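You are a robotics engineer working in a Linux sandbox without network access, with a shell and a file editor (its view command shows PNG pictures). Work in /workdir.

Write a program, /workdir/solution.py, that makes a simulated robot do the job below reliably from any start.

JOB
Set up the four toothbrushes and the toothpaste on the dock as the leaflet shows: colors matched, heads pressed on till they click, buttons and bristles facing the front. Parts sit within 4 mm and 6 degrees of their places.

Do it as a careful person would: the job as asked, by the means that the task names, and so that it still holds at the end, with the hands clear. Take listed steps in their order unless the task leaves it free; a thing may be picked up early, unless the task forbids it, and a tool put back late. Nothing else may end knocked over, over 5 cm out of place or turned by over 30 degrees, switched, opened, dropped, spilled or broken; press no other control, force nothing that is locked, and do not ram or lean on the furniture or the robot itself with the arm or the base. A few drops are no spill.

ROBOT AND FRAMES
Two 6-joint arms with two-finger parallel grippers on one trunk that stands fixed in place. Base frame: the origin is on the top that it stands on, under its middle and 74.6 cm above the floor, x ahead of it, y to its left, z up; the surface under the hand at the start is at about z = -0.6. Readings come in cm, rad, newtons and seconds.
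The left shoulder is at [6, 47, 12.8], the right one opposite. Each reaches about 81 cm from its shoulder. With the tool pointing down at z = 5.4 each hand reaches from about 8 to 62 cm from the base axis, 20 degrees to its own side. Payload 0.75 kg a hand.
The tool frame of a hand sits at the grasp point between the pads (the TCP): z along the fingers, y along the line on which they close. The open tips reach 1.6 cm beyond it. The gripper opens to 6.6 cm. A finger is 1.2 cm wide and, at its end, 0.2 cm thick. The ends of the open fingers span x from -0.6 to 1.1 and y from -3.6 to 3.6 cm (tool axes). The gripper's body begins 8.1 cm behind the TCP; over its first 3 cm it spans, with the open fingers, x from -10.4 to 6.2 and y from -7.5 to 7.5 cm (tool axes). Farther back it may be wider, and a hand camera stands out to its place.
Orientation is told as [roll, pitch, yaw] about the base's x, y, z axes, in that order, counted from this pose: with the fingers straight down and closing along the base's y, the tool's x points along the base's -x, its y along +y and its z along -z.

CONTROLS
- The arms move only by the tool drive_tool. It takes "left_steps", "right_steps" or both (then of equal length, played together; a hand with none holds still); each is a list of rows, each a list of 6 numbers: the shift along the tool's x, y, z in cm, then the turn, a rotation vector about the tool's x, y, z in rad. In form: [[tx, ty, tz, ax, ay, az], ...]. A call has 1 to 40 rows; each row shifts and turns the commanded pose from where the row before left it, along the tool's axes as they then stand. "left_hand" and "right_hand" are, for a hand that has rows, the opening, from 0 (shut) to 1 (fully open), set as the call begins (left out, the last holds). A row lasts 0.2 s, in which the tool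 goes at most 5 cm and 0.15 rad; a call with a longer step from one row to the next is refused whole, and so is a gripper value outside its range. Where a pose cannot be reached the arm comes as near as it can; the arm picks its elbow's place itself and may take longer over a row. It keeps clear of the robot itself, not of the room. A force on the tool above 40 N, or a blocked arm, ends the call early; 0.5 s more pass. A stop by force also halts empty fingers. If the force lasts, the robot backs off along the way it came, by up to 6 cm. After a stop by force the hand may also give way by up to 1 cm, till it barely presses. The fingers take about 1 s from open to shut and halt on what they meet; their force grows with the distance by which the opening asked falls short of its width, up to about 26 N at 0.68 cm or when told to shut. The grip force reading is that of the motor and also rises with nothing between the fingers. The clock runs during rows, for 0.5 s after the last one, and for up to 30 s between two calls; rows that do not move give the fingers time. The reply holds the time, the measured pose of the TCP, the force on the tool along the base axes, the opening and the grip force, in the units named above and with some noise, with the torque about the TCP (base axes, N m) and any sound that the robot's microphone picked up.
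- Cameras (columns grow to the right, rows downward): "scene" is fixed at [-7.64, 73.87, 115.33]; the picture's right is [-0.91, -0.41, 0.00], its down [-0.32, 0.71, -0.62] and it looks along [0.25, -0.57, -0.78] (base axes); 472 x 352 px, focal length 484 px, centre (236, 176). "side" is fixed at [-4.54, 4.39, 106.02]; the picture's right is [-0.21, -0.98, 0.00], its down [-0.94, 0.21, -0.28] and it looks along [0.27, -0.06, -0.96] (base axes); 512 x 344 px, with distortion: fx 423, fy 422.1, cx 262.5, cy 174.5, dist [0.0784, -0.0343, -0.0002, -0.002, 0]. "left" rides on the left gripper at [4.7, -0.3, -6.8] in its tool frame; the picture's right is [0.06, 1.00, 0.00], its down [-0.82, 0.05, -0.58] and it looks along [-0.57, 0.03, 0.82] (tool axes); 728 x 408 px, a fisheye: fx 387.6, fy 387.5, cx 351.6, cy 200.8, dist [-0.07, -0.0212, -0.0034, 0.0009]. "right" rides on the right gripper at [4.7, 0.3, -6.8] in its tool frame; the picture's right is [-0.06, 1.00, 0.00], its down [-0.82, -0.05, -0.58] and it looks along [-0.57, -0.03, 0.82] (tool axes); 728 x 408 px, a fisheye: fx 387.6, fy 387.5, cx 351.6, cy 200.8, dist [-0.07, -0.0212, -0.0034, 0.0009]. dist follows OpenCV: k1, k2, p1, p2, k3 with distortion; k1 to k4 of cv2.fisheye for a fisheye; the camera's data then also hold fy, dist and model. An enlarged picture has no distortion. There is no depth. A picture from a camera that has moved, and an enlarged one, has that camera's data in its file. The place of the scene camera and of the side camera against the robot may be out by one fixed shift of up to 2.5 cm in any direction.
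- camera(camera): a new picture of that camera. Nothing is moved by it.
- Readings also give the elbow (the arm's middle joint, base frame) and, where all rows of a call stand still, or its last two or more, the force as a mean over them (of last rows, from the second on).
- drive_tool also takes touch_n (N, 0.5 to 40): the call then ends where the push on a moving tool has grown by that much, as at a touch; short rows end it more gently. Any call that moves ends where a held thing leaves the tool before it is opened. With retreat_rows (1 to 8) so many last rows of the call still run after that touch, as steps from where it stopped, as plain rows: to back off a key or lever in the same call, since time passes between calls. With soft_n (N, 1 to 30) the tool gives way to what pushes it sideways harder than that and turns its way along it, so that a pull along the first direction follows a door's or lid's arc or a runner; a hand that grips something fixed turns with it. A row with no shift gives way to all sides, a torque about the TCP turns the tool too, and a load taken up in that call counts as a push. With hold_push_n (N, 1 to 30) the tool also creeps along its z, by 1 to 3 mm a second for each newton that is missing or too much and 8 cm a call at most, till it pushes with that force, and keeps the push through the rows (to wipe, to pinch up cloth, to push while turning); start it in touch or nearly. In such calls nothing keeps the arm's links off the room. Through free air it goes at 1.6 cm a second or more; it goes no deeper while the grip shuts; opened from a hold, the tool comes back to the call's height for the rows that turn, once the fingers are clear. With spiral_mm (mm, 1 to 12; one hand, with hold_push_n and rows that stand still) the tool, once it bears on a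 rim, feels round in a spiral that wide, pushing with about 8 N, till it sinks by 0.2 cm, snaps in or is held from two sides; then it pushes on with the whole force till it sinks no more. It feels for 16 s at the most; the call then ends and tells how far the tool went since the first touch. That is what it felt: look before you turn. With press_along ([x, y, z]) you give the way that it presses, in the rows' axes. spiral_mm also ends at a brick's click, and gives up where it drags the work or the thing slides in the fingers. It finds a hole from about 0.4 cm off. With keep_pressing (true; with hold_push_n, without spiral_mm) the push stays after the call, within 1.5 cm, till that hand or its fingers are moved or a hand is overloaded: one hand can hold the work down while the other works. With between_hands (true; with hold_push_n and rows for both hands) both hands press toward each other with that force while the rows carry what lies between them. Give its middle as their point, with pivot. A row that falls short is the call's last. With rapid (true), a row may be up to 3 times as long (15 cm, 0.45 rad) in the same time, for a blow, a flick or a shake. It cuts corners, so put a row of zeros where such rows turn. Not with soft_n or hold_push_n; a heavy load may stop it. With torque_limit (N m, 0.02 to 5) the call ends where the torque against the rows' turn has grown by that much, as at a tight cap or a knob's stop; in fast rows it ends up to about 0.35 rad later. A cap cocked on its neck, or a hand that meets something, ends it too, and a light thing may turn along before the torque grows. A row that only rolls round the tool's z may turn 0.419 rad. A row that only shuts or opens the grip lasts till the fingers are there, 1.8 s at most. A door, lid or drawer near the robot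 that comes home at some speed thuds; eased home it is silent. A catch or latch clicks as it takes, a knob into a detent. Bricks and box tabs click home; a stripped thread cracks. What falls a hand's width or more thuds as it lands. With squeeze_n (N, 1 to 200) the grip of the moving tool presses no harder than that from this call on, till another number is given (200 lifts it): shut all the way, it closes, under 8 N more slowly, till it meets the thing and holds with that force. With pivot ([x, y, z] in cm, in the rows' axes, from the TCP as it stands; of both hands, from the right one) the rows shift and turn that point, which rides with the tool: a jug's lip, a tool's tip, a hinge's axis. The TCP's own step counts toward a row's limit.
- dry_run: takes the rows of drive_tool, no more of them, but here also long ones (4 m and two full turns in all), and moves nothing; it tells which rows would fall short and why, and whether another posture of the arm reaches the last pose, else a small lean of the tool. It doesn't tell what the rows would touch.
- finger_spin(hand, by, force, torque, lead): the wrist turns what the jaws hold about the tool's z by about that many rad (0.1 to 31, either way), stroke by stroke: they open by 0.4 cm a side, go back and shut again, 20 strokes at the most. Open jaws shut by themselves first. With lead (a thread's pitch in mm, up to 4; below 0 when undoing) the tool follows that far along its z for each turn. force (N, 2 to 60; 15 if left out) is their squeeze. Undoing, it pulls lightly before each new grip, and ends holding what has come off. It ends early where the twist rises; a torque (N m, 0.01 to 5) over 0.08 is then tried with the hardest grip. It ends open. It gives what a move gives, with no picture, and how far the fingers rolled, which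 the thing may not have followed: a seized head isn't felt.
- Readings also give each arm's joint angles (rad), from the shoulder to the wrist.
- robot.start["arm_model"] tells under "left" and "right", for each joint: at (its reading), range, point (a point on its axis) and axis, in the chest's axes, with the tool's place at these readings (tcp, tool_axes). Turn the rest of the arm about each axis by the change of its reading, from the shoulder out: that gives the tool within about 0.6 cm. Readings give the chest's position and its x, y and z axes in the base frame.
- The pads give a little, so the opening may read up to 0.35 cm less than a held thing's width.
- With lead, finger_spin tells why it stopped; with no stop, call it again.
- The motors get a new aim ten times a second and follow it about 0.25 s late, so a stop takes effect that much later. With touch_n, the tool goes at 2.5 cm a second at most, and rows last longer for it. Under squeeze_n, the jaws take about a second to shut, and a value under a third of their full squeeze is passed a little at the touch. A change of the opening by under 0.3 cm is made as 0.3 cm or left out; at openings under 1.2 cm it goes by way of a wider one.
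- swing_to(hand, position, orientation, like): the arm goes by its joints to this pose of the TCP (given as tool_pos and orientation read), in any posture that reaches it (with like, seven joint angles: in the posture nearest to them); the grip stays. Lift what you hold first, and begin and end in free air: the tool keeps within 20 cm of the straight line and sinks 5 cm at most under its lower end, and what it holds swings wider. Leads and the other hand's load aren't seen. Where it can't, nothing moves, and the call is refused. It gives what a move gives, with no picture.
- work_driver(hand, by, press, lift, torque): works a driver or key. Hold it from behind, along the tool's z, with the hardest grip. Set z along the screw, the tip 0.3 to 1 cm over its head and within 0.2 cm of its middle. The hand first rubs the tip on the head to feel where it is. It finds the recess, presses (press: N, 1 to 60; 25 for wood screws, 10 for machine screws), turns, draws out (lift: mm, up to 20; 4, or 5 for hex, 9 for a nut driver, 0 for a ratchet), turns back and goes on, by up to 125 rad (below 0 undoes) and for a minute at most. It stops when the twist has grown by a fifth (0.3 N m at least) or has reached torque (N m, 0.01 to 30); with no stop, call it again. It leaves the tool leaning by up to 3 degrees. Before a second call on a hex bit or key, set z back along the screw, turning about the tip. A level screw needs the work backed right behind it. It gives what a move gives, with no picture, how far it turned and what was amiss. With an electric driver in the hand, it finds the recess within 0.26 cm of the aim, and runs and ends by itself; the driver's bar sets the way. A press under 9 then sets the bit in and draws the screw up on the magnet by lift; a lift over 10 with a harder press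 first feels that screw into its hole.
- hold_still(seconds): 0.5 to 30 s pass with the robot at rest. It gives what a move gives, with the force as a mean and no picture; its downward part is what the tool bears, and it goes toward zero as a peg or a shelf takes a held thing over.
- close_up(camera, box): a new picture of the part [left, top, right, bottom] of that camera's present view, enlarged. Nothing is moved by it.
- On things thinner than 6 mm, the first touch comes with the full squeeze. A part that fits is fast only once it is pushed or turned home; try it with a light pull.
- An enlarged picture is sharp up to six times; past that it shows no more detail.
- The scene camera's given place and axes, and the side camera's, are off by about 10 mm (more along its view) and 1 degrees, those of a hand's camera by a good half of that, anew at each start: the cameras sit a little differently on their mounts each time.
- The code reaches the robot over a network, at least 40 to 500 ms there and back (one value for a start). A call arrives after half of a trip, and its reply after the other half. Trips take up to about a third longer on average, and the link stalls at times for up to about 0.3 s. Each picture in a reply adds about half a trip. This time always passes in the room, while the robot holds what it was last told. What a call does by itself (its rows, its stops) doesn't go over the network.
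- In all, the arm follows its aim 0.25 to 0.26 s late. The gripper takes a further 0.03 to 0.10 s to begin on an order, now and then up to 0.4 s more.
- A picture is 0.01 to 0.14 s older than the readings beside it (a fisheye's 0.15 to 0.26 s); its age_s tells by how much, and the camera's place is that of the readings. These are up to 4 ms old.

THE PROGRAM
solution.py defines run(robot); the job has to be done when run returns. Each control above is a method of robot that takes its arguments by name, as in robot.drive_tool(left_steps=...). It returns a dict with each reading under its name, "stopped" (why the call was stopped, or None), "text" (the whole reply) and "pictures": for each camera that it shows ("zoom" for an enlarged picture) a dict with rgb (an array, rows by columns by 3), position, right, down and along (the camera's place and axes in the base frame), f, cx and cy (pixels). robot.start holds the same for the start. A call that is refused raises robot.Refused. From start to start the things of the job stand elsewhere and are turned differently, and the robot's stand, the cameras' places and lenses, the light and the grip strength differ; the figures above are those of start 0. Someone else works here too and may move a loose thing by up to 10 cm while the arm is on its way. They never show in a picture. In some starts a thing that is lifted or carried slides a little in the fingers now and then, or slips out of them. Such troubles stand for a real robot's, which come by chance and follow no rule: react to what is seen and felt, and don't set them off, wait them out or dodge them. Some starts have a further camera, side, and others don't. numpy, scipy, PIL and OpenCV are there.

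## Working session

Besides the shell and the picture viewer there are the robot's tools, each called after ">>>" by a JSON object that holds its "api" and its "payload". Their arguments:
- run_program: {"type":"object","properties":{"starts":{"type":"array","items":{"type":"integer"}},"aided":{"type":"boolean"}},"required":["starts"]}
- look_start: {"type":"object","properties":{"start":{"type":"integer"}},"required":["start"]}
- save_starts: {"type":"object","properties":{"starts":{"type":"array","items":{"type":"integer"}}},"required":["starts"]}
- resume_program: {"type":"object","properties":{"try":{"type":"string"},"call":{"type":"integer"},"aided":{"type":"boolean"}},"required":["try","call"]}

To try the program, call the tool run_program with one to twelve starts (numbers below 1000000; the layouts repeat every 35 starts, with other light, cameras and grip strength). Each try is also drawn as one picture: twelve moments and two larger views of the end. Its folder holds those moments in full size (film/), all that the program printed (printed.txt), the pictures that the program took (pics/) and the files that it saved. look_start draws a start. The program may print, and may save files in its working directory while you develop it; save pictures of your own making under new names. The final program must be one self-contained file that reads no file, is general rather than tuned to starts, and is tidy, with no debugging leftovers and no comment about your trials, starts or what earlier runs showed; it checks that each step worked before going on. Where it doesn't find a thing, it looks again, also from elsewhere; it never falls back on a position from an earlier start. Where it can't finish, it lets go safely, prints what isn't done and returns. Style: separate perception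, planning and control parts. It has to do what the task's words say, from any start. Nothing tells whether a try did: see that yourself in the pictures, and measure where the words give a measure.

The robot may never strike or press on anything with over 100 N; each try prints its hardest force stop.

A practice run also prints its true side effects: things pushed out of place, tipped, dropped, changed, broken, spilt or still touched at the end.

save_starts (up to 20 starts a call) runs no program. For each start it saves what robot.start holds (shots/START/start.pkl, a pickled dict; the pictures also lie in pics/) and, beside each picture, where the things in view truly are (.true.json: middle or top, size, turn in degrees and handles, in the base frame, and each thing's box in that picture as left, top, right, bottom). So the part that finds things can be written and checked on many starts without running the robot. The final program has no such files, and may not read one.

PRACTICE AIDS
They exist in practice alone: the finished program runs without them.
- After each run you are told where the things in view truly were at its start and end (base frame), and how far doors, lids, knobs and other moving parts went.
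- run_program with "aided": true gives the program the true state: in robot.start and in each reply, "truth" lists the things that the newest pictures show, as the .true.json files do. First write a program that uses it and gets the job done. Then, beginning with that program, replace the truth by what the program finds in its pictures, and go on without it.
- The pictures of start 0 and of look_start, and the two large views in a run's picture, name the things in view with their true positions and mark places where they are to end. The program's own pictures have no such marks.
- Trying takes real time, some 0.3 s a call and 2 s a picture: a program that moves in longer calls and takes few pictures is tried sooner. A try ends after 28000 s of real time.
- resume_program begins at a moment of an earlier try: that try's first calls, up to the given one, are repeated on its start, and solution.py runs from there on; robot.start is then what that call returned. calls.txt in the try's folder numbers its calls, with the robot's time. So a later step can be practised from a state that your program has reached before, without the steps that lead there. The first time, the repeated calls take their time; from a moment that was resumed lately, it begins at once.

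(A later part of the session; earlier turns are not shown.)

```bash
cd /workdir; cat src/80_job.py; cat src/55_grasps.py
```

```text
# ======================================================================================
# The robot at its table: moving about and looking
# ======================================================================================

ABOVE_ALL = 19.0


class Cell:
    """Moves the arms safely and keeps the scene up to date."""

    REST = np.array([0, -0.7, 1.7, 0, 1.7, 0])

    def __init__(self, robot):
        self.arms = {side: Arm(robot, side) for side in SIDES}
        self.arms['left'].other, self.arms['right'].other = self.arms['right'], self.arms['left']
        self.scene = Scene({side: arm.nominal.base[:3, 3] for side, arm in self.arms.items()})

    @property
    def holder(self):
        return next((arm for arm in self.arms.values() if arm.load), None)

    def space(self, arm, balls=None, without=()):
        """An arm's room; while a thing's place is uncertain, the hand has to stay above all."""
        solids = self.scene.solids(without) + [(PARKED_ARM, self.scene.bases[arm.other.side]), self.scene.backdrop()]
        floor = ABOVE_ALL if self.scene.uncertain() else 0
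        return Space(arm.true, solids, arm.balls() if balls is None else balls, floor)

    def screens(self, without):
        """The solids that hide other things, an opaque load among them."""
        loads = [(arm.load.shape, arm.load_pose) for arm in self.arms.values() if arm.load]
        return self.scene.screens(without) + [(shape, pose) for shape, pose in loads if shape is not COVER]

    def travel(self, arm, q):
        if not in_range(q):
            raise Setback(f'the {arm.side} arm cannot reach there')
        if np.abs(q - arm.q).max() > 0.01:
            self.park(arm.other)
            arm.follow(self.space(arm).path(arm.q, q), 0.8 if arm.load else 1)

    def park(self, arm):
        if np.abs(arm.q - self.REST).max() > 0.1:
            arm.follow(self.space(arm).path(arm.q, self.REST))

    def open_wide(self, arm):
        """Take empty fingers out of their camera's way."""
        if not arm.load and arm.width < 6 and self.space(arm, hand_balls(FULL_OPENING)).room(arm.q[None])[0] > 1:
            arm.grip(FULL_OPENING)

    def wake(self):
        """Lift both hands over everything and draw them back."""
        for arm in self.arms.values():
            arm.take_aim()
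            arm.grip(FULL_OPENING)
            inward = (arm.true.base - arm.tool)[:3, 3] * [1, 1, 0]
            rise = max(30 - arm.tool[2, 3], 1)
            arm.slide(shift(unit(inward) * max(norm(inward) - 30, 0) + [0, 0, rise]) @ arm.tool, pace=1)

    def calibrate(self):
        """Sight the dock from many sides with each hand, to learn where the hands and cameras truly are.

        Returns the views that were taken."""
        calibration = Calibration({side: arm.nominal for side, arm in self.arms.items()})
        taken = [(view, arm, q) for arm in self.arms.values() for view, q in self.circle_dock(arm, calibration)]
        for view, arm, q in taken:
            view.place(arm.true.camera(q))
        LOG('state', calibration.state, 'cost', (calibration.misfits(calibration.state) ** 2).sum() / 2)
        return [view for view, _, _ in taken]

    def circle_dock(self, arm, calibration, wanted=9):
        """Gather an arm's sightings of the dock; return the views, each with the posture in which it was taken."""
        dock, sightings = self.scene.dock, calibration.sightings[arm.side]
        taken, whites, hint = [], [], AHEAD
        for attempt in range(40):
            try:
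                self.face_dock(arm, calibration, hint, attempt)
            except Setback:
                continue
            view = arm.look(breadth=0.74)
            taken.append((view, arm.q))
            fits = [find_large([view], dock, slack=(1.1, 0.06))] if len(sightings) < 3 else []
            if dock.pose is not None:
                doubt = calibration.doubt(arm.side, arm.q) + 9 * calibration.NOISE
                fits.append(fit_shape([view], DOCK, dock.pose, doubt, tries=80))
            fit = max(fits, key=lambda fit: fit.score)
            LOG('cal', arm.side, fit.score, fit.shown)
            if fit.good(0.5):
                hint = fit.pose[:3, 3]
            if fit.score > 0.65 and fit.shown > (0.9 if len(sightings) < 3 else 0.6):
                calibration.add_dock(arm.side, arm.q, view, fit)
                whites.extend(view.pixels_at(apply(fit.pose, DOCK.inner_probes)))
                if len(sightings) == wanted:
                    calibration.add_fingertips(arm.side, [view for view, _ in taken[-wanted:]])
                dock.pose = calibration.dock_pose() if any(calibration.sightings.values()) else None
                for each in self.arms.values():
                    each.true = calibration.kinematics(each.side)
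            if len(sightings) == wanted:
                arm.white[:] = np.median(whites, 0)
                return taken
        raise Stuck('the dock was not found')

    def face_dock(self, arm, calibration, hint, attempt):
        """Go to where a look at the dock tells most; while its place is unknown, look ever wider round the hint."""
        dock, misses = self.scene.dock, attempt - len(calibration.sightings[arm.side])
        if dock.pose is None:
            targets = hint + RANDOM.normal(0, min(1.5 * attempt, 9), (1, 3)) * LEVEL
            q = vantages(self.space(arm), targets, (36, 42), (40, 88))
            cost = arm.true.camera(q)[:, 2, 2] - 3 * arm.sees(q, around(targets, 12)).mean(1)
        else:
            q = vantages(self.space(arm), dock.middle[None], (26, 40), (40, 88))
            cost = (0.5 * norm(q - arm.q) - 25 * arm.sees(q, apply(dock.pose, DOCK.inner_probes)).mean(1)
                    - np.linalg.slogdet(calibration.doubt(arm.side, q) + calibration.NOISE)[1])
        self.travel(arm, q[cheapest(cost + RANDOM.normal(0, 0.3 * misses, len(q)))])

    def search(self, views=()):
        """Look from ever new places, first where the missing things are likeliest, till all are found."""
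        scene, views = self.scene, deque(views, 12)
        points = np.pad(grid(*WORK_AREA, 4), ((0, 0), (0, 1)), constant_values=2)
        seen = np.zeros(len(points))
        for count in range(100):
            for thing in scene.missing():
                if thing.support is None and views:
                    fit = find_large(views, thing, scene.screens())
                    LOG('large', thing.name, fit.score, fit.shown)
                    if fit.score > 0.5 and fit.shown > 0.5:
                        scene.set_down(thing, fit.pose)
                elif count % 10 == 0 and thing.lost_near_seat:
                    with suppress(Setback):
                        self.examine(thing.support)
                        self.look_on_seat(thing)
            if not scene.uncertain():
                return
            worth = 0.2 ** seen * sum(thing.likelihood(points) for thing in scene.missing())
            with suppress(Setback):
                hunches = [hunch for thing in scene.missing() for hunch in thing.hunches]
                arm = self.peer_at(RANDOM.choice(hunches)) if hunches and count % 2 else self.overlook(points, worth)
                views.append(arm.look())
                seen += (arm.sees(arm.q[None], points)[0] * sharpness(points, views[-1].eye)
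                         * np.where(hidden(views[-1].eye, points, scene.screens()), 0.5, 1))
                SHOW('search', views[-1], (TRAY, scene.tray.pose), (LEAFLET, scene.leaflet.pose))
                if all(thing in scene.parts for thing in scene.missing()):
                    self.confirm(arm)
                    self.spot(arm, views[-1])
                    for part in scene.missing():
                        if count > 15 or part.last_place is not None:
                            self.spot_anyhow(arm, views[-1], part)
        raise Stuck('not found: ' + ', '.join(thing.name for thing in scene.uncertain()))

    def look_on_seat(self, part):
        """See from low down whether a part is on its seat, and how deep."""
        corners = apply(part.goal, part.shape.corners)
        arm = self.sight(part, corners, degrees=(62, 90))
        self.open_wide(arm)
        view = arm.look(around(corners, 1.5))
        fit = fit_on_seat(view, part, self.scene.screens([part])) if self.fit_seat(view, part, 0.2) else NO_FIT
        LOG('  on seat', part.name, fit.score, fit.shown, fit.pose is not None and (to_twist(inverse(part.goal) @ fit.pose), DEV.compare(part, fit.pose)), 'elev %.0f' % (np.arcsin(unit(view.eye - corners.mean(0))[2]) / DEG))
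        SHOW('refit', view, (part.shape, fit.pose))
        if fit.good(0.4) and part.colour in ('clear', colour_of(view, part.shape, fit.pose)):
            part.pose = fit.pose
        else:
            part.lose(corners.mean(0))

    def fit_seat(self, view, part, slack):
        """Update the pose of a part's support from what a view shows of it near the seat; return whether it did."""
        support = part.support
        on_dock = support.shape is DOCK
        stack = [part] if on_dock else [other for other in self.scene.parts if other.support is support]
        doubt = spread(support.pose, shift(part.mouth.mean(0)), slack, [0.004, 0.004, slack / 15 * on_dock])
        fit = fit_shape([view], SEATS[part.shape], support.pose, doubt, self.screens(stack + [support]))
        LOG('  seat', fit.score, fit.shown, ((fit.pose - part.support.pose) @ part.seat @ up(HANDLING[part.shape].gate[0]))[:3, 3], 'tilt %.1f' % (tilt_of(fit.pose) / DEG), 'eye', view.eye - part.goal[:3, 3])
        SHOW('hold', view, (part.shape, None), (SEATS[part.shape], fit.pose))
        if fit.good(0.08):
            support.pose = fit.pose
        return fit.good(0.08)

    def overlook(self, points, worth):
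        """Bring a camera to where it sees the points that are worth most, and glimpsed parts anew; return its arm."""
        glimpsed = [part for part in self.scene.parts if part.glimpse is not None]
        sides = np.vstack([0 * points] + [part.glimpse for part in glimpsed])
        points = np.vstack([points] + [part.middle for part in glimpsed])
        worth = np.r_[worth / (worth.sum() or 1), np.full(len(glimpsed), 0.03)]
        options = []
        for arm in self.arms.values():
            q = vantages(self.space(arm), RANDOM.choice(points, 200, p=worth / worth.sum()), (28, 42), (45, 75))
            eyes = arm.true.camera(q)[:, None, :3, 3]
            ways = unit(eyes - points)
            anew = ((ways * sides).sum(2) < 0.93) & (ways[..., 2] * norm(sides) < 0.92)
            gain = (arm.sees(q, points) * sharpness(points, eyes) * anew) @ worth
            options += zip(gain * RANDOM.uniform(0.9, 1, len(q)) * (1 - 0.1 * norm(q - arm.q)), [arm] * len(q), q)
        _, arm, q = options[cheapest(np.array([-option[0] for option in options]))[0]]
        self.travel(arm, q)
        self.open_wide(arm)
        return arm

    def peer_at(self, place):
        """Bring a camera near a place, from whichever side; return its arm."""
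        arm = self.sight(None, around((place + 2 * UPWARD)[None], 2), np.r_[RANDOM.normal(size=2), 1.5], (0, 10))
        self.open_wide(arm)
        return arm

    def confirm(self, arm):
        """Keep or drop the glimpsed parts that a camera now sees from another side."""
        eye = arm.true.camera(arm.q)[:3, 3]
        for part in self.scene.parts:
            if (part.glimpse is not None and unit(eye - part.middle) @ part.glimpse < 0.96
                    and not vague(part.shape, part.pose, eye) and arm.sees(arm.q[None], part.corners).mean() > 0.6):
                view = arm.look(around(part.corners, 1))
                fit = fit_again(view, part, self.scene.screens([part]), 0.5, 0.3)
                LOG('  confirm', part.name, fit.score, fit.shown, (fit.pose - part.pose)[:3, 3], DEV.compare(part, fit.pose))
                SHOW('confirm', view, (part.shape, fit.pose))
                if fit.good(0.5):
                    part.pose, part.glimpse = fit.pose, None
                elif fit.shown > 0.6:
                    part.lose(part.last_place)

    def spot(self, arm, view):
        """Note the missing parts that a view shows standing or lying."""
        scene, places = self.scene, open_places(self.scene)
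        for shape in (PASTE, HANDLE, RING, HEAD, COVER):
            for ways in stances_of(shape):
                wanted = sum(part.shape is shape for part in scene.missing())
                if wanted:
                    for pose, cov in guesses(view, unexplained(view, scene), shape, ways, places, wanted + 2):
                        self.try_guess(arm, view, shape, pose, cov)

    def spot_anyhow(self, arm, view, part):
        """Note a missing part that leans on or lies among other things; its colour tells where to look for it."""
        scene, places, coloured = self.scene, open_places(self.scene), part.shape is not COVER
        among = [other for other in scene.parts if coloured and other.colour != part.colour and not other.done]
        mask = unexplained(view, scene, among)
        if coloured:
            hunch = stray_colour(view, mask, part.colour, places)
            LOG('  hunch', part.name, hunch)
            if hunch is None:
                return
            part.hunches.append(hunch)
            places = places[norm(np.cross(places - hunch, unit(view.eye - hunch))) < 2 + 0.7 * part.shape.height]
        for pose, cov in guesses(view, mask, part.shape, leanings_of(part.shape), places, 2):
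            self.try_guess(arm, view, part.shape, pose, cov, among, 0.5 if coloured else 0.65)

    def try_guess(self, arm, view, shape, pose, cov, among=(), shown=0.65):
        """Look closely where a view may show a part, maybe `among` others, and note it if it is there."""
        scene, solids = self.scene, self.scene.solids([self.scene.tray, *among])
        kind = [part for part in scene.parts if part.shape is shape and not (part.held or part.done or part in among)]
        if all(part.pose is not None for part in kind) or overlaps(shape, pose, solids):
            return
        rough = fit_shape([view], shape, pose, cov, scene.screens(), tries=16)
        if rough.score < (0.42 if shape is COVER and tilt_of(pose) < 0.1 else 0.52) or rough.shown < shown:
            return
        close = arm.look(around(apply(rough.pose, shape.corners), 0.5))
        fit = fit_shape([close], shape, surfaced(shape, rough.pose, view.eye), cov / 2, scene.screens())
        colour = colour_of(close, shape, fit.pose) if fit.good(shown) else None
        LOG('  guess', shape.name, round(tilt_of(pose) / DEG), rough.score, fit.score, fit.shown, colour, fit.pose[:3, 3])
        SHOW('guess %s %.2f' % (shape.name, fit.score), close, (shape, fit.pose))
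        alike = [part for part in kind if part.colour == colour]
        if alike and not overlaps(shape, fit.pose, solids):
            part = min(alike, key=lambda part: part.pose is not None)
            part.pose, part.front_known = surfaced(shape, fit.pose, view.eye), False
< truncated lines 258-279 >
...e; it is lost if it plainly does not."""
        fit = fit_again(view, thing, self.screens([thing]), slack)
        LOG('  refit', thing.name, fit.score, fit.shown, (fit.pose - thing.pose)[:3, 3], 'tilt %.1f' % (tilt_of(fit.pose) / DEG), DEV.compare(thing, fit.pose))
        SHOW('refit', view, (thing.shape, fit.pose))
        if fit.good(0.25):
            thing.pose = fit.pose
        elif fit.score < 0.3 and fit.shown > 0.7 and not thing.done:
            thing.lose(thing.middle)
        return fit.good(0.25)

    def examine(self, thing):
        """Make sure that a thing, and all that is near it, still is where it was."""
        side, degrees = (thing.pose[:3, 2], (25, 48)) if tilt_of(thing.pose) < 1 else (UPWARD, (0, 25))
        for _ in range(3):
            arm = self.sight(thing, thing.corners, side, degrees)
            self.open_wide(arm)
            nearby = [other for other in self.scene.parts + [self.scene.tray]
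                      if other is not thing and other.pose is not None and not other.done
                      and other.shape.distance(apply(inverse(other.pose), thing.middle[None]), 20)[0] < 10]
            if nearby:
                view = arm.look(around(np.vstack([other.corners for other in nearby]), 1))
                for other in nearby:
                    self.refit(view, other)
            if self.refit(arm.look(around(thing.corners, 1)), thing, 0.5):
                return
            if thing.pose is None:
                break
            side, degrees = np.r_[unit(RANDOM.normal(size=2)), 1], (0, 20)
        else:
            thing.lose(thing.middle)
        raise Setback(f'the {thing.name} is not where it was')

    def find_open_end(self, cover):
        """Look at a lying cover from above and from both ends, to tell which way round it is."""
        ways, scores = [copy(cover), copy(cover)], np.zeros(2)
        ways[1].pose = cover.pose @ up(COVER.height) @ turn(0, np.pi)
        for sign in (0, 1, -1):
            arm = self.sight(cover, cover.corners, sign * cover.pose[:3, 2] + 0.9 * UPWARD, (0, 10))
            view = arm.look(around(cover.corners, 1))
            scores += [fit_again(view, way, self.scene.screens(), 0.3).score for way in ways]
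            LOG('  ends', scores, unit(view.eye - cover.middle) @ cover.pose[:3, 2])
            SHOW('ends', view, (COVER, cover.pose))
        cover.pose = ways[np.argmax(scores)].pose

    def find_front(self, part):
        """Turn a handle's or head's pose to where its button or bristles are, as far as they can be seen."""
        shape, stands = part.shape, tilt_of(part.pose) < 1
        evidence, last_eye = np.zeros(len(TURNS)), np.zeros(3)
        for attempt in range(5 if stands else 1):
            side, degrees = UPWARD, (25 * stands, 70)
            if stands and (attempt or part.front_known):
                side, degrees = (0.45 if shape is HANDLE else 2.2) * UPWARD - part.pose[:3, 1], (0, 30)
            arm = self.sight(part, around(apply(part.pose, FRONTS[shape][0]), 0.8), side, degrees)
            view = arm.look(part.corners)
            if norm(view.eye - last_eye) < 1:
                return
            if not self.refit(view, part, 0.15):
                self.examine(part)
                continue
            last_eye = view.eye
            evidence += front_evidence(view, shape, part.colour, part.pose)
            best = np.argmax(evidence + 0.01 * sum(np.roll(evidence, index) for index in range(-8, 9)))
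            found = evidence[best] > 0.25
            LOG('  front', attempt, best, evidence[best], evidence[0])
            elsewhere = found and 1 < best < len(TURNS) - 1 and (attempt or evidence[0] < 0.75 * evidence[best])
            if not part.front_known or evidence[0] < -0.5 or elsewhere:
                part.pose, evidence, part.front_known = part.pose @ TURNS[best], np.roll(evidence, -best), False
            angle = fine_turn(view, shape, part.pose, self.scene.screens([part])) if found else None
            if angle is not None:
                part.pose, part.front_known = part.pose @ turn(2, angle), True
                LOG('  fine', angle / DEG, DEV.compare(part, part.pose))
                return
BACK_OFF = np.array([2.6, 0, -6.5])


def tool_poses(heights, pitches, flips):
    """Poses of the tool in the frame of a part that it holds."""
    return shift(on_axis(heights)) @ turn(1, (90 + pitches) * DEG) @ turn(2, np.pi * flips) @ shift(-PINCH)


class Handling:
    """How a kind of part is handled.

    A hold is (height on the part, pitch of the fingers toward its foot in degrees, cost), with the camera on the
    side of the foot or, if `flipped`, of the top.  Just to get the part out of a tight spot, it may be taken with
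    any pitch at the heights `waists`.  The fingers come with `opening` and meet the part at about `width`.
    `rise` is how far the part slides onto its seat; it is lined up at the first height of `gate` and is past the
    narrowest place at the second.  Then it is brought to the heights `halts`, and let go at the last."""

    def __init__(self, holds, flipped, waists, opening, width, rise, gate, halts=(0,), squeeze=200):
        heights, pitches, self.costs = np.array(holds + flipped, float).T
        flips = np.arange(len(heights)) >= len(holds)
        self.grasps, self.usual = tool_poses(heights, pitches, flips), ~flips & (pitches > 10)
        heights, pitches, flips = np.reshape(np.meshgrid(waists, np.linspace(-60, 80, 8), [0, 1]), (3, -1))
        self.makeshifts, self.makeshift_costs = tool_poses(heights, pitches, flips), 2 + (pitches / 80) ** 2
        self.opening, self.width, self.squeeze = opening, width, squeeze
        self.rise, self.gate, self.halts = rise, gate, halts


HANDLING = {
    HANDLE: Handling([(6, 25, 0.8), (6, 40, 0.3), (6.2, 52, 0), (10.7, 65, 0.4), (10.7, 78, 0.4)], [(6, 20, 2)],
                     waists=[3.5, 6.5, 10], opening=5.2, width=2.8, rise=2.78, gate=(3.28, 2.36)),
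    RING: Handling([(1.05, 30, 0.6), (1.1, 45, 0.2), (1.12, 60, 0), (1.1, 75, 0), (1, 90, 0)], [],
                   waists=[1.1], opening=4.2, width=2.5, rise=2.83, gate=(1.11, 0.19)),
    HEAD: Handling([(2.5, 15, 0.4), (2.5, 30, 0.3), (3.4, 22, 0.6), (4.2, 22, 0.9), (3, 0, 2), (3.4, -20, 2),
                    (3.4, 45, 0.1), (3.4, 60, 0), (3.4, 75, 0)],
                   [(2.6, 20, 0.4), (3.4, 10, 0.3), (3.4, 28, 0.4), (4.2, 20, 0.4), (3.4, -15, 2)],
                   waists=[2, 3.4, 4.8], opening=2.3, width=0.9, rise=2.13, gate=(2.63, 1.71), halts=[1.6]),
    COVER: Handling([(2.6, 28, 0.9), (3.2, 45, 0.5), (4.2, 58, 0.2), (5.5, 70, 0), (6.5, 80, 0)], [(4.2, 10, 2)],
                    waists=[1.6, 4.2, 6.6], opening=4.3, width=2.5, rise=7.6, gate=(8.1, 6.95), halts=[2.7, 1.1],
                    squeeze=14),
    PASTE: Handling([(6, 25, 0.8), (6, 40, 0.3), (7, 52, 0), (10.5, 65, 0.3), (11, 78, 0.3)], [(6, 10, 2)],
                    waists=[4, 7, 10.5], opening=5.8, width=3.5, rise=2.78, gate=(3.28, 2.36))}


def efforts(space, tools, rise):
    """How awkward it is to reach the tool poses, to back off from them and to rise from them; inf if impossible."""
    poses = np.stack([tools @ shift(BACK_OFF), tools @ shift(BACK_OFF / 2), tools, up(rise) @ tools], -3)
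    q = space.kinematics.angles(poses)
    usable = in_range(q).all(-1) & (np.abs(np.diff(q, axis=-2)).max((-1, -2), initial=0) < 0.9)
    result = np.full(usable.shape, np.inf)
    if usable.any():
        q = q[usable].reshape(-1, 6)
        free = space.clearances(q)[1] + 0.15
        free[:, :len(space.balls)] /= np.clip(0.37 - 0.12 * space.balls[:, 2], 0.2, 1)  # the fingertips need least room
        leeway, slack = free.min(1), np.minimum(q - JOINT_LOW, JOINT_HIGH - q).min(1)
        cost = np.where((leeway > 0.25) & (slack > 0.02), 0.5 / np.maximum(leeway, 0.25) ** 2 + 0.05 / slack, np.inf)
        result[usable] = cost.reshape(-1, 4).max(1)
    return result


def misgivings(part, tools):
    """Costs of tool poses for each arm that keep a failed way of taking a part from being tried again and again."""
    tips = apply(tools, TIPS[None])
    return (RANDOM.uniform(0, 0.05 + 0.5 * min(part.setbacks, 4), tools.shape[:-2] + (len(SIDES),))
            + sum(3 * np.exp(-norm(tips - place) / 0.6) for place in part.fumbles))


class Route:
    """The cheapest ways to bring a part to its goal: directly, or by standing it down to take it anew.

    `stations` are the poses where it may stand, the goal first; at each it may have any of the TURNS."""

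    STOPOVER, DETOUR = 3.0, 10.0

    def __init__(self, shape, spaces, stations):
        self.shape, self.handling, self.spaces = shape, HANDLING[shape], spaces
        self.poses = stations[:, None] @ TURNS
        tools = self.poses[:, :, None] @ self.handling.grasps
        effort = np.stack([efforts(space, tools, self.handling.rise + 2.5) for space in spaces.values()], -1)
        count = len(TURNS)
        # By station, turn of the part, turn of the grasp on the part, hold and arm.
        effort = effort[:, (np.arange(count)[:, None] + np.arange(count)) % count] + self.handling.costs[:, None] / 2
        left_to_turn = np.abs(wrap(np.arange(count) * 2 * np.pi / count)) * (shape in FRONTS)
        self.from_station = np.full(self.poses.shape[:2], np.inf)
        self.from_station[0] = 1.5 * (left_to_turn > 0) + 0.8 * left_to_turn
        for _ in range(3):
            self.from_hand = (effort + self.from_station[..., None, None, None]).min((0, 1))
            self.from_station[1:] = self.STOPOVER + (effort[1:] + self.from_hand).min((2, 3, 4))

    def grasps(self, pose, ground, anyhow=False):
        """Tool poses for the part in a pose, and the route's cost by each with each arm.

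        `ground` tells what is beneath points.  With `anyhow`, makeshift holds and a slanting hand count too."""
        handling, lies = self.handling, tilt_of(pose) > 1
        holds, onward = handling.grasps, np.minimum(self.from_hand, self.DETOUR) + handling.costs[:, None] / 2
        if anyhow:
            holds = np.vstack([holds, handling.makeshifts])
            onward = np.hstack([onward, 0 * onward[:, :1] + self.DETOUR + handling.makeshift_costs[:, None]])
        roll = wrap(np.arctan2(pose[2, 1], pose[2, 0]) * len(TURNS)) / len(TURNS) * lies
        # The closing fingers line up a part that lies a little askew between them.
        skews = np.array([0, -10, 10, -20, 20] if lies else [0])[:, None, None] * DEG
        tools = pose @ turn(2, roll) @ TURNS[:, None] @ holds
        pinches = shift(apply(tools, PINCH[None])[..., 0, :])
        tools = pinches @ turn(2, skews) @ inverse(pinches) @ tools
        ends = [hull[:4] for opening in (0, handling.opening + 0.2) for hull in finger_hulls(opening)[:2]]
        tips = apply(tools, np.vstack(ends))
        depth = (ground(tips.reshape(-1, 3)).reshape(tips.shape) - tips)[..., 2].max(-1)
        hull = apply(pose, self.shape.hull)
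        afloat = np.clip((hull - ground(hull))[:, 2].min(), 0, 0.3)  # the ground is truly higher by that much
        lift, slant = np.maximum(depth + afloat + 0.18, 0), tools[..., 2, 1]
        tools[..., :3, 3] += lift[..., None] * (UPWARD - LEVEL * slant[..., None] * tools[..., :3, 1])
        usable = (np.abs(slant) < (0.36 if anyhow or not lies else 0.06)) & (lift < 1.1)
        cost = np.full(usable.shape + (len(self.spaces),), np.inf)
        cost[usable] = np.stack([efforts(space, tools[usable], 3.5) for space in self.spaces.values()], -1)
        risk = 25 * skews ** 2 + 50 * lies * slant ** 2 + 15 * np.maximum(lift - 0.6, 0) ** 2
        return tools, cost + onward + risk[..., None]

    def pick(self, part, ground, anyhow):
        """The cost, the arm and the tool pose of the best grasp."""
        tools, cost = self.grasps(part.pose, ground, anyhow)
        best = cheapest(cost + misgivings(part, tools))
        return cost[best], list(self.spaces)[best[3]], tools[best[:3]]

    def place(self, side, in_hand, stances, ground, aside):
        """Whether the best place for the part that an arm holds is its goal, and the part's pose there.

        A part that cannot be stood up from this grasp is laid down in one of the `stances`, but handier."""
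        space = self.spaces[side]
        cost = self.from_station + efforts(space, self.poses @ inverse(in_hand), self.handling.rise + 2.5)
        seen_end_on = abs(unit(PINCH - space.kinematics.mount[:3, 3]) @ in_hand[:3, 2]) > 0.91
        if aside or seen_end_on:
            cost[0] = np.inf
        if cost.min() < self.DETOUR + self.STOPOVER:
            best = cheapest(cost)
            return best[0] == 0, self.poses[best]
        for stance in stances:
            poses = self.poses[1:, ::4] @ stance
            cost = efforts(space, up(0.2) @ poses @ inverse(in_hand), 2)
            usable = np.isfinite(cost)
            if usable.any():
                cost[usable] += [min(self.grasps(pose, ground)[1].min(), 99) for pose in poses[usable]]
                return False, poses[cheapest(cost)]
        raise Setback('there is no place to put the load')


def plan_twist(spaces, part, angle):
    """The arm and tool pose with which to turn a standing part by an angle, and how much of it this grasp can do."""
    handling = HANDLING[part.shape]
    tools = part.pose @ TURNS[:, None] @ handling.grasps[handling.usual]
    effort = np.stack([efforts(space, tools, -0.9 * handling.halts[-1]) for space in spaces.values()], -1)
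    effort += handling.costs[handling.usual, None]
    step = 2 * np.pi / len(TURNS)
    strokes = np.minimum(np.arange(1, abs(angle) // step + 2) * step, abs(angle))
    sense = int(np.sign(angle))
    worst = np.maximum.accumulate([np.roll(effort, -index * sense, 0) for index in range(len(strokes) + 1)])
    rest = abs(angle) - strokes
    best = cheapest(worst[1:] + (1.5 * (rest > 0) + 2 * rest)[:, None, None, None] + misgivings(part, tools))
    return list(spaces)[best[3]], tools[best[1:3]], sense * strokes[best[0]]


def centred(in_hand):
    """A part's pose in the hand once the closing fingers have brought its axis into their middle plane."""
    in_hand = shift(-PINCH) @ in_hand
    axis = in_hand[:3, 2]
    in_hand = from_twist(np.r_[0, 0, 0, np.cross(axis, unit(axis * [1, 0, 1]))]) @ in_hand
    in_hand[1, 3] = 0
    return shift(PINCH) @ in_hand


def free_spots(scene, count):
    """Poses on the table, in front of the robot and apart from each other, that have the most room round them."""
    places = np.pad(grid((13, -30), (42, 31), 2), ((0, 0), (0, 1)))
    room = np.min([shape.distance(apply(inverse(pose), places + [0, 0, 0.5]), 9) for shape, pose in scene.solids()], 0)
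    worth = np.where(room > 3.5, room - 0.15 * np.abs(places[:, 1]), -np.inf)
    spots = []
    while len(spots) < count and np.isfinite(worth).any():
        place = places[np.argmax(worth)]
        spots.append(shift(place))
        worth[norm(places - place) < 9] = -np.inf
    return spots
```

```bash
cd /workdir; cat src/70_control.py; cat src/38_spin.py
```

```text
# ======================================================================================
# Control
# ======================================================================================

BASE_HEIGHT = up(0.6)  # the base frame over the table, roughly; the calibration finds the rest


def read_camera(picture):
    pose = shift(picture['position'])
    pose[:3, :3] = Rotation.from_matrix(np.array([picture['right'], picture['down'], picture['along']]).T).as_matrix()
    return BASE_HEIGHT @ pose


class Softness:
    """Tells how far an arm's soft joints stop short of their aims, and learns it better with each move."""

    # For each joint, in mrad: outright, for each N m of weight, by friction, and by friction for each N m.
    USUAL = np.array([[0, 0, 2, 0], [0, 2.7, 5.2, 1.1], [0, 2.3, 3, 0.8],
                      [0, 10, 2.5, 0], [0, 10, 2.5, 0], [0, 0, 2.4, 0]])

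    def __init__(self, kinematics):
        self.kinematics, self.rates = kinematics, self.USUAL / 1000
        self.information = np.eye(4) * (2.5 / (0.3 * self.USUAL + [1.5, 0.01, 0.5, 0.01]))[:, None] ** 2

    def strains(self, q, way):
        elbow, wrist, tool = self.kinematics.links(q[..., None, :] + np.vstack([np.eye(6), np.zeros(6)]) * 1e-4)
        energy = 0.088 * (elbow[..., 2, 3] - tool[..., 2, 0]) + 0.083 * wrist[..., 2, 3] + 0.034 * tool[..., 2, 3]
        torque = (energy[..., :6] - energy[..., 6:]) / 1e-4
        return np.stack(np.broadcast_arrays(1, torque, way, way * np.abs(torque)), -1)

    def aim(self, q, way):
        """The aim that brings joints which go the given ways to the angles q."""
        return q + (self.strains(q, way) * self.rates).sum(-1)

    def learn(self, q, way, shortfall):
        strains = self.strains(q, way)[..., None]
        self.information += strains @ strains.swapaxes(1, 2)
        self.rates += np.linalg.solve(self.information, strains)[..., 0] * np.clip(shortfall, -0.008, 0.008)[:, None]


class Arm:
    """One arm with its gripper and camera.  `aim` is the commanded pose of its tool, `q` the posture that is read."""

    def __init__(self, robot, side):
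        self.robot, self.side = robot, side
        self.lens = robot.start['pictures'][side]
        shoulder = np.add(robot.start['arm_model'][side]['point'][1], robot.start['chest position'])
        mount = inverse(self.read_tool(robot.start)) @ read_camera(self.lens)
        self.nominal = Kinematics(shoulder + BASE_HEIGHT[:3, 3], mount)  # as the robot takes the arm to be
        self.true = self.nominal                                         # as its camera shows it to be
        self.aim, self.way, self.softness = None, np.zeros(6), Softness(self.nominal)
        self.other = None
        self.white = np.ones(3)
        self.load = self.in_hand = self.stance = None  # what it holds, its pose in the tool's frame, how it rested
        self.hitches = 0                               # how often putting this load down has failed
        self.note(robot.start)

    def read_tool(self, reply):
        pose = shift(reply[f'{self.side}_tool_pos'])
        pose[:3, :3] = Rotation.from_euler('xyz', reply[f'{self.side}_orientation']).as_matrix()
        return BASE_HEIGHT @ pose @ DOWN

    def note(self, reply):
        self.reply = reply
        self.q = self.nominal.angles(self.read_tool(reply))
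        self.width, self.force = reply[f'{self.side}_width'], reply[f'{self.side}_force']
        if self.load and 'snap' in str(reply.get('heard')):
            self.load.clicked = True

    @property
    def tool(self):
        return self.true.tool(self.q)

    @property
    def load_pose(self):
        return self.tool @ self.in_hand

    def take_aim(self):
        """Command the present posture outright: the aim is not known at the start or after either arm's stop."""
        q = self.softness.aim(self.q, 0)
        self.aim = self.nominal.tool(q)
        pose = inverse(BASE_HEIGHT) @ self.aim @ DOWN
        try:
            self.note(self.robot.swing_to(
                hand=self.side, position=pose[:3, 3].tolist(), like=np.insert(q * MIRROR[self.side], 2, 0).tolist(),
                orientation=Rotation.from_matrix(pose[:3, :3]).as_euler('xyz').tolist()))
        except self.robot.Refused:
            self.aim = self.nominal.tool(self.q)

    def send(self, aims, **options):
        """Play the aims, each in one row unless that would be too long."""
        rows = []
        for aim in aims:
            step = to_twist(inverse(self.aim) @ aim)
            for left in range(1 + int(max(norm(step[:3]) / 4.8, norm(step[3:]) / 0.145)), 0, -1):
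                step = to_twist(inverse(self.aim) @ aim) / left
                rows.append(step[:3].round(2).tolist() + step[3:].round(4).tolist())
                self.aim = self.aim @ from_twist(rows[-1])
        for first in range(0, len(rows), 40):
            try:
                self.note(self.robot.drive_tool(**{f'{self.side}_steps': rows[first:first + 40]}, **options))
                reason = self.reply['stopped'] or 'out of reach' * ('out of reach' in self.reply['text'])
            except self.robot.Refused as refusal:
                reason = repr(refusal)
            if reason:
                self.take_aim()
                self.other.take_aim()
                raise Setback(f'the {self.side} arm was stopped: {reason}')

    def follow(self, path, pace=1.0):
        """Go through the joint angles of a path, easing in and out."""
        path = np.vstack([np.linspace(a, b, 12, endpoint=False) for a, b in zip(path, path[1:])] + [path[-1]])
        poses = self.nominal.tool(path)
        steps = to_twist(inverse(poses[:-1]) @ poses[1:])
        swings = np.abs(np.diff(path, axis=0)).max(1)
        effort = np.max([norm(steps[:, :3]) / 3.6, norm(steps[:, 3:]) / 0.115, swings / 0.2], 0)
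        progress = np.r_[0, np.cumsum(effort + 1e-9)] / pace
        count = int(progress[-1] + 3)
        speeds = np.minimum(np.minimum(np.arange(1, count + 1) / 2, (count - 0.5 - np.arange(count)) / 3), 1)
        marks = np.r_[np.cumsum(speeds) / speeds.sum(), 1]
        q = np.array([np.interp(marks * progress[-1], progress, joint) for joint in path.T]).T
        ways, turning_point = [], self.q
        for row in q:
            moved = np.abs(row - turning_point) > 0.001
            self.way = np.where(moved, np.sign(row - turning_point), self.way)
            turning_point = np.where(moved, row, turning_point)
            ways.append(self.way)
        self.send(self.nominal.tool(self.softness.aim(q, np.array(ways))))
        LOG('    short', self.side, pace, ((path[-1] - self.q) * 1000).round().astype(int), self.way.astype(int), (self.true.tool(path[-1]) - self.tool)[:3, 3].round(2))
        self.softness.learn(self.q, self.way, path[-1] - self.q)

    def line(self, *tools):
        """Joint angles along straight lines from the present pose through the given ones."""
        poses = np.vstack([between(a, b, np.linspace(0.2, 1, 5)) for a, b in zip((self.tool,) + tools, tools)])
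        path = np.vstack([self.q, self.true.angles(poses)])
        if not np.abs(np.diff(path, axis=0)).max() < 0.7:
            raise Setback(f'the {self.side} arm cannot go straight there')
        return path

    def slide(self, *tools, pace=0.5):
        self.follow(self.line(*tools), pace)

    def glide(self, *offsets):
        """Shift the aim by one offset after another, slowing toward the end of each."""
        aims = [self.aim]
        for offset in offsets:
            left = np.linspace(1, 0, 4 + int(norm(offset)))[1:] ** 2
            aims += list(shift(np.outer(1 - np.r_[left, 0], offset)) @ aims[-1])
        self.send(aims[1:])

    def come_again(self, retreat, correction):
        """Draw back and come the same way again, a little aside: on a short move alone the joints would stick."""
        self.glide(retreat + correction, -retreat)

    def give(self, force):
        """How far the hand yields to a force (N) from below."""
        return force * Softness.USUAL[:, 1] / 1000 @ self.true.levers(self.q, TIPS)[:, 2] ** 2 / 100

    def bear_down(self, tool, force):
        """Aim so that the hand, held in this pose, presses straight down with the force (N)."""
        q = self.true.angles(tool)
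        torque = -force * self.true.levers(q, np.zeros(3))[:, 2] / 100
        self.way = np.sign(self.true.angles(up(-0.1) @ tool) - q) * (force > 0)
        aim = self.nominal.tool(self.softness.aim(q, self.way) + Softness.USUAL[:, 1] / 1000 * torque)
        self.send(between(self.aim, aim, [1 / 3, 2 / 3, 1]))

    def grip(self, opening, **options):
        self.send([self.aim], **{f'{self.side}_hand': float(np.clip(opening / FULL_OPENING, 0, 1))}, **options)

    def balls(self):
        """Balls that cover the hand as it is, with its load."""
        balls = hand_balls(self.width)
        if self.load:
            heights = np.arange(0.35, self.load.shape.height, 1.0)
            balls = np.vstack([balls, np.c_[apply(self.in_hand, on_axis(heights)), self.load.shape.radius(heights)]])
        return balls

    def sees(self, q, points):
        """Which points the camera has in its picture, past the fingers and the load, from each of the postures."""
        window = View({'rgb': np.zeros((114, 142, 3)), 'f': 100, 'cx': 71, 'cy': 57}, self.true.mount, self.white)
        for corners in finger_hulls(self.width) + ([apply(self.in_hand, self.load.shape.corners)] if self.load else []):
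            window.paint(window.free, corners, 0)
        return window.shows(apply(inverse(self.true.tool(q)), points))

    def look(self, points=None, breadth=0.54):
        """A view through the hand's camera: enlarged round the points, or else a share of its whole breadth."""
        height, width = self.lens['rgb'].shape[:2]
        pixels = np.c_[self.lens['cx'] + np.array([-0.5, 0.5]) * breadth * width, [0, height]]
        if points is not None:
            local = apply(inverse(self.true.camera(self.q)), points)
            angle = np.minimum(np.arctan2(norm(local[:, :2]), local[:, 2]), 1.2)
            bent = angle * np.polyval([*self.lens['dist'][::-1], 1], angle ** 2)
            pixels = unit(local[:, :2]) * bent[:, None] * self.lens['f'] + [self.lens['cx'], self.lens['cy']]
        low = np.clip(pixels.min(0) - 8, 0, [width - 80, height - 80])
        high = np.clip(pixels.max(0) + 8, low + 80, [width, height])
        picture = self.robot.close_up(camera=self.side, box=[int(edge) for edge in (*low, *high)])['pictures']['zoom']
        self.q = self.nominal.angles(read_camera(picture) @ inverse(self.nominal.mount))
        view = View(picture, self.true.camera(self.q), self.white)
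        for corners in finger_hulls(self.width):
            view.paint(view.free, apply(self.tool, corners), 0, 0.008 * view.f)
        return view
def front_mask(view, shape, pose):
    """The pixels that show a part's button or bristles."""
    patch, shield = FRONTS[shape]
    mask = view.paint(np.zeros_like(view.free), apply(pose, patch), 1)
    if apply(inverse(pose), view.eye[None])[0, 1] > patch[:, 1].max():
        view.paint(mask, apply(pose, shield), 0)
    return mask & view.free


def front_evidence(view, shape, colour, pose):
    """For each of the TURNS of a part, the area (cm2) that looks like its front, less the area that does not."""
    cue = view.cue(colour)
    odds = np.clip(4 * (cue - 0.6) if shape is HEAD else 4 * (0.4 - cue), -1, 1)
    masks = (front_mask(view, shape, turned) for turned in pose @ TURNS)
    pixel = norm(apply(pose, FRONTS[shape][0]).mean(0) - view.eye) / view.f
    areas = np.array([cv2.mean(odds, mask)[0] * cv2.countNonZero(mask) for mask in masks]) * pixel ** 2
    # Toward a handle's edge, shade and background pass for a button.
    facing = -unit((inverse(pose @ TURNS) @ view.pose)[:, :2, 3])[:, 1]
    return np.where((facing > 0.5) | (shape is HEAD), areas, np.minimum(areas, 0))


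def tuft_turn(view, pose):
    """The small turn about its axis that lines a head up with the streaks of its tufts."""
    rows, columns = np.nonzero(front_mask(view, HEAD, pose))
    grey = cv2.GaussianBlur(view.rgb.astype(np.float32).sum(2), (0, 0), 1)
    slopes = np.stack([cv2.Scharr(grey, -1, 1, 0)[rows, columns], cv2.Scharr(grey, -1, 0, 1)[rows, columns]], 1)
    flat = (np.c_[columns, rows] - view.centre) / view.f
    planes = unit(np.c_[slopes, -(slopes * flat).sum(1)]) @ (view.back @ pose)[:3, :3]
    angles = np.arange(-20, 20, 0.25) * DEG
    askew = planes[:, :2] @ [-np.sin(angles), np.cos(angles)]
    return angles[np.argmax(np.sqrt(norm(slopes)) @ np.exp(-0.5 * (askew / 0.05) ** 2))]


def fine_turn(view, shape, pose, screens):
    """The small turn that brings a part's pose onto its front; None if the view does not serve for that."""
    patch = apply(pose, FRONTS[shape][0])
    x, y, z = unit(view.eye - patch.mean(0)) @ pose[:3, :3]
    LOG('  from', np.arctan2(x, -y) / DEG, np.arcsin(z) / DEG)
    if not view.shows(patch).all() or hidden(view.eye, patch, screens).any():
        return None
    if shape is HEAD:
        angle = tuft_turn(view, pose)
        return angle if z > 0.4 and -0.78 < y < 0.4 and abs(angle) < 16 * DEG else None
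    if -y < abs(x) or z > 0.82:
        return None
    fit = fit_shape([view], HANDLE_WITH_BUTTON, pose, spread(pose, pose, 0.03, [0.003, 0.003, 0.1]), screens)
    return yaw_of(inverse(pose) @ fit.pose)
```

```bash
cd /workdir; cat dev/pm.py; cat runs/048_start123/printed.txt | cut -c1-150; grep -n "snap" runs/048_start123/calls.txt | head; sed -n 845,885p runs/048_start123/calls.txt | cut -c1-220
```

```text
"""pm.py RUN from to [cols] [size] [step]: montage of the program's own pictures"""
import glob,cv2,numpy as np,sys
def pics(run): return sorted((int(p.split('/')[-1].split('_')[0]),p) for p in glob.glob(f'/workdir/runs/{run}/pics/*_zoom.png'))
def sheet(files,cols=8,size=200,out='/workdir/view/a.png'):
    ims=[]
    for n,p in files:
        im=cv2.imread(p);k=size/max(im.shape[:2]);im=cv2.resize(im,None,fx=k,fy=k,interpolation=cv2.INTER_AREA);c=np.zeros((size+2,size+2,3),np.uint8);c[:im.shape[0],:im.shape[1]]=im
        cv2.putText(c,str(n),(3,14),0,.5,(0,0,0),3);cv2.putText(c,str(n),(3,14),0,.5,(0,255,255),1);ims.append(c)
    ims+=[0*ims[0]]*(-len(ims)%cols)
    cv2.imwrite(out,np.vstack([np.hstack(ims[i:i+cols]) for i in range(0,len(ims),cols)]))
if __name__=='__main__':
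    a=[int(x) for x in sys.argv[2:]]+[8,200,1][len(sys.argv)-4:]
    sheet([f for f in pics(sys.argv[1]) if a[0]<=f[0]<=a[1]][::a[4]],a[2],a[3])
Trying anew: the right arm cannot reach there
Trying anew: the right arm cannot reach there
Trying anew: no posture serves
Trying anew: the clear cover does not sit well in the fingers
Trying anew: the clear cover does not sit well in the fingers
Trying anew: the clear cover does not sit well in the fingers
Trying anew: no posture serves
blue: button +1 deg, bristles +0 deg, clicked
pink: button +0 deg, bristles +10 deg, clicked
green: button -0 deg, bristles -0 deg, clicked
orange: button -1 deg, bristles +0 deg, clicked
All parts are in their places.
845 1450.4 s drive_tool
846 1450.4 s close_up
847 1452.4 s drive_tool
848 1452.5 s close_up
849 1455.1 s drive_tool
850 1455.1 s close_up
851 1455.6 s close_up
852 1457.6 s drive_tool
853 1457.6 s close_up
854 1458.1 s close_up
855 1460.4 s drive_tool
856 1462.3 s drive_tool
857 1464.3 s drive_tool
858 1466.3 s drive_tool
859 1466.4 s close_up
860 1468.5 s drive_tool
861 1468.6 s close_up
862 1470.4 s drive_tool
863 1472.1 s drive_tool
864 1472.2 s close_up
865 1474.8 s drive_tool
866 1476.6 s drive_tool
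867 1479.6 s drive_tool
868 1479.6 s close_up
869 1481.9 s drive_tool
870 1481.9 s close_up
871 1484.4 s drive_tool
872 1484.5 s close_up
873 1486.7 s drive_tool
874 1486.8 s close_up
875 1490.2 s drive_tool
876 1490.2 s close_up
877 1493.6 s drive_tool
878 1493.6 s close_up
879 1497.1 s drive_tool
880 1497.1 s close_up
881 1499.2 s drive_tool
882 1499.2 s close_up
883 1501.9 s drive_tool
884 1501.9 s close_up
885 1502.5 s close_up
```

```bash
cd /workdir; python3 dev/pm.py 048_start123 820 885 8 220 1; ls runs/048_start123/pics | wc -l; head -3 runs/048_start123/calls.txt; cat runs/048_start123/pics/851_zoom.json
```

```text
1020
1 0.8 s swing_to
2 1.5 s drive_tool
3 3.7 s drive_tool
{"position": [21.62, 30.4, 27.42], "right": [0.9906, 0.1324, -0.0357], "down": [0.0876, -0.4102, 0.9078], "along": [0.1055, -0.9024, -0.4179], "f": 888.5, "cx": 412.1, "cy": 454.0, "age_s": 0.218}
```

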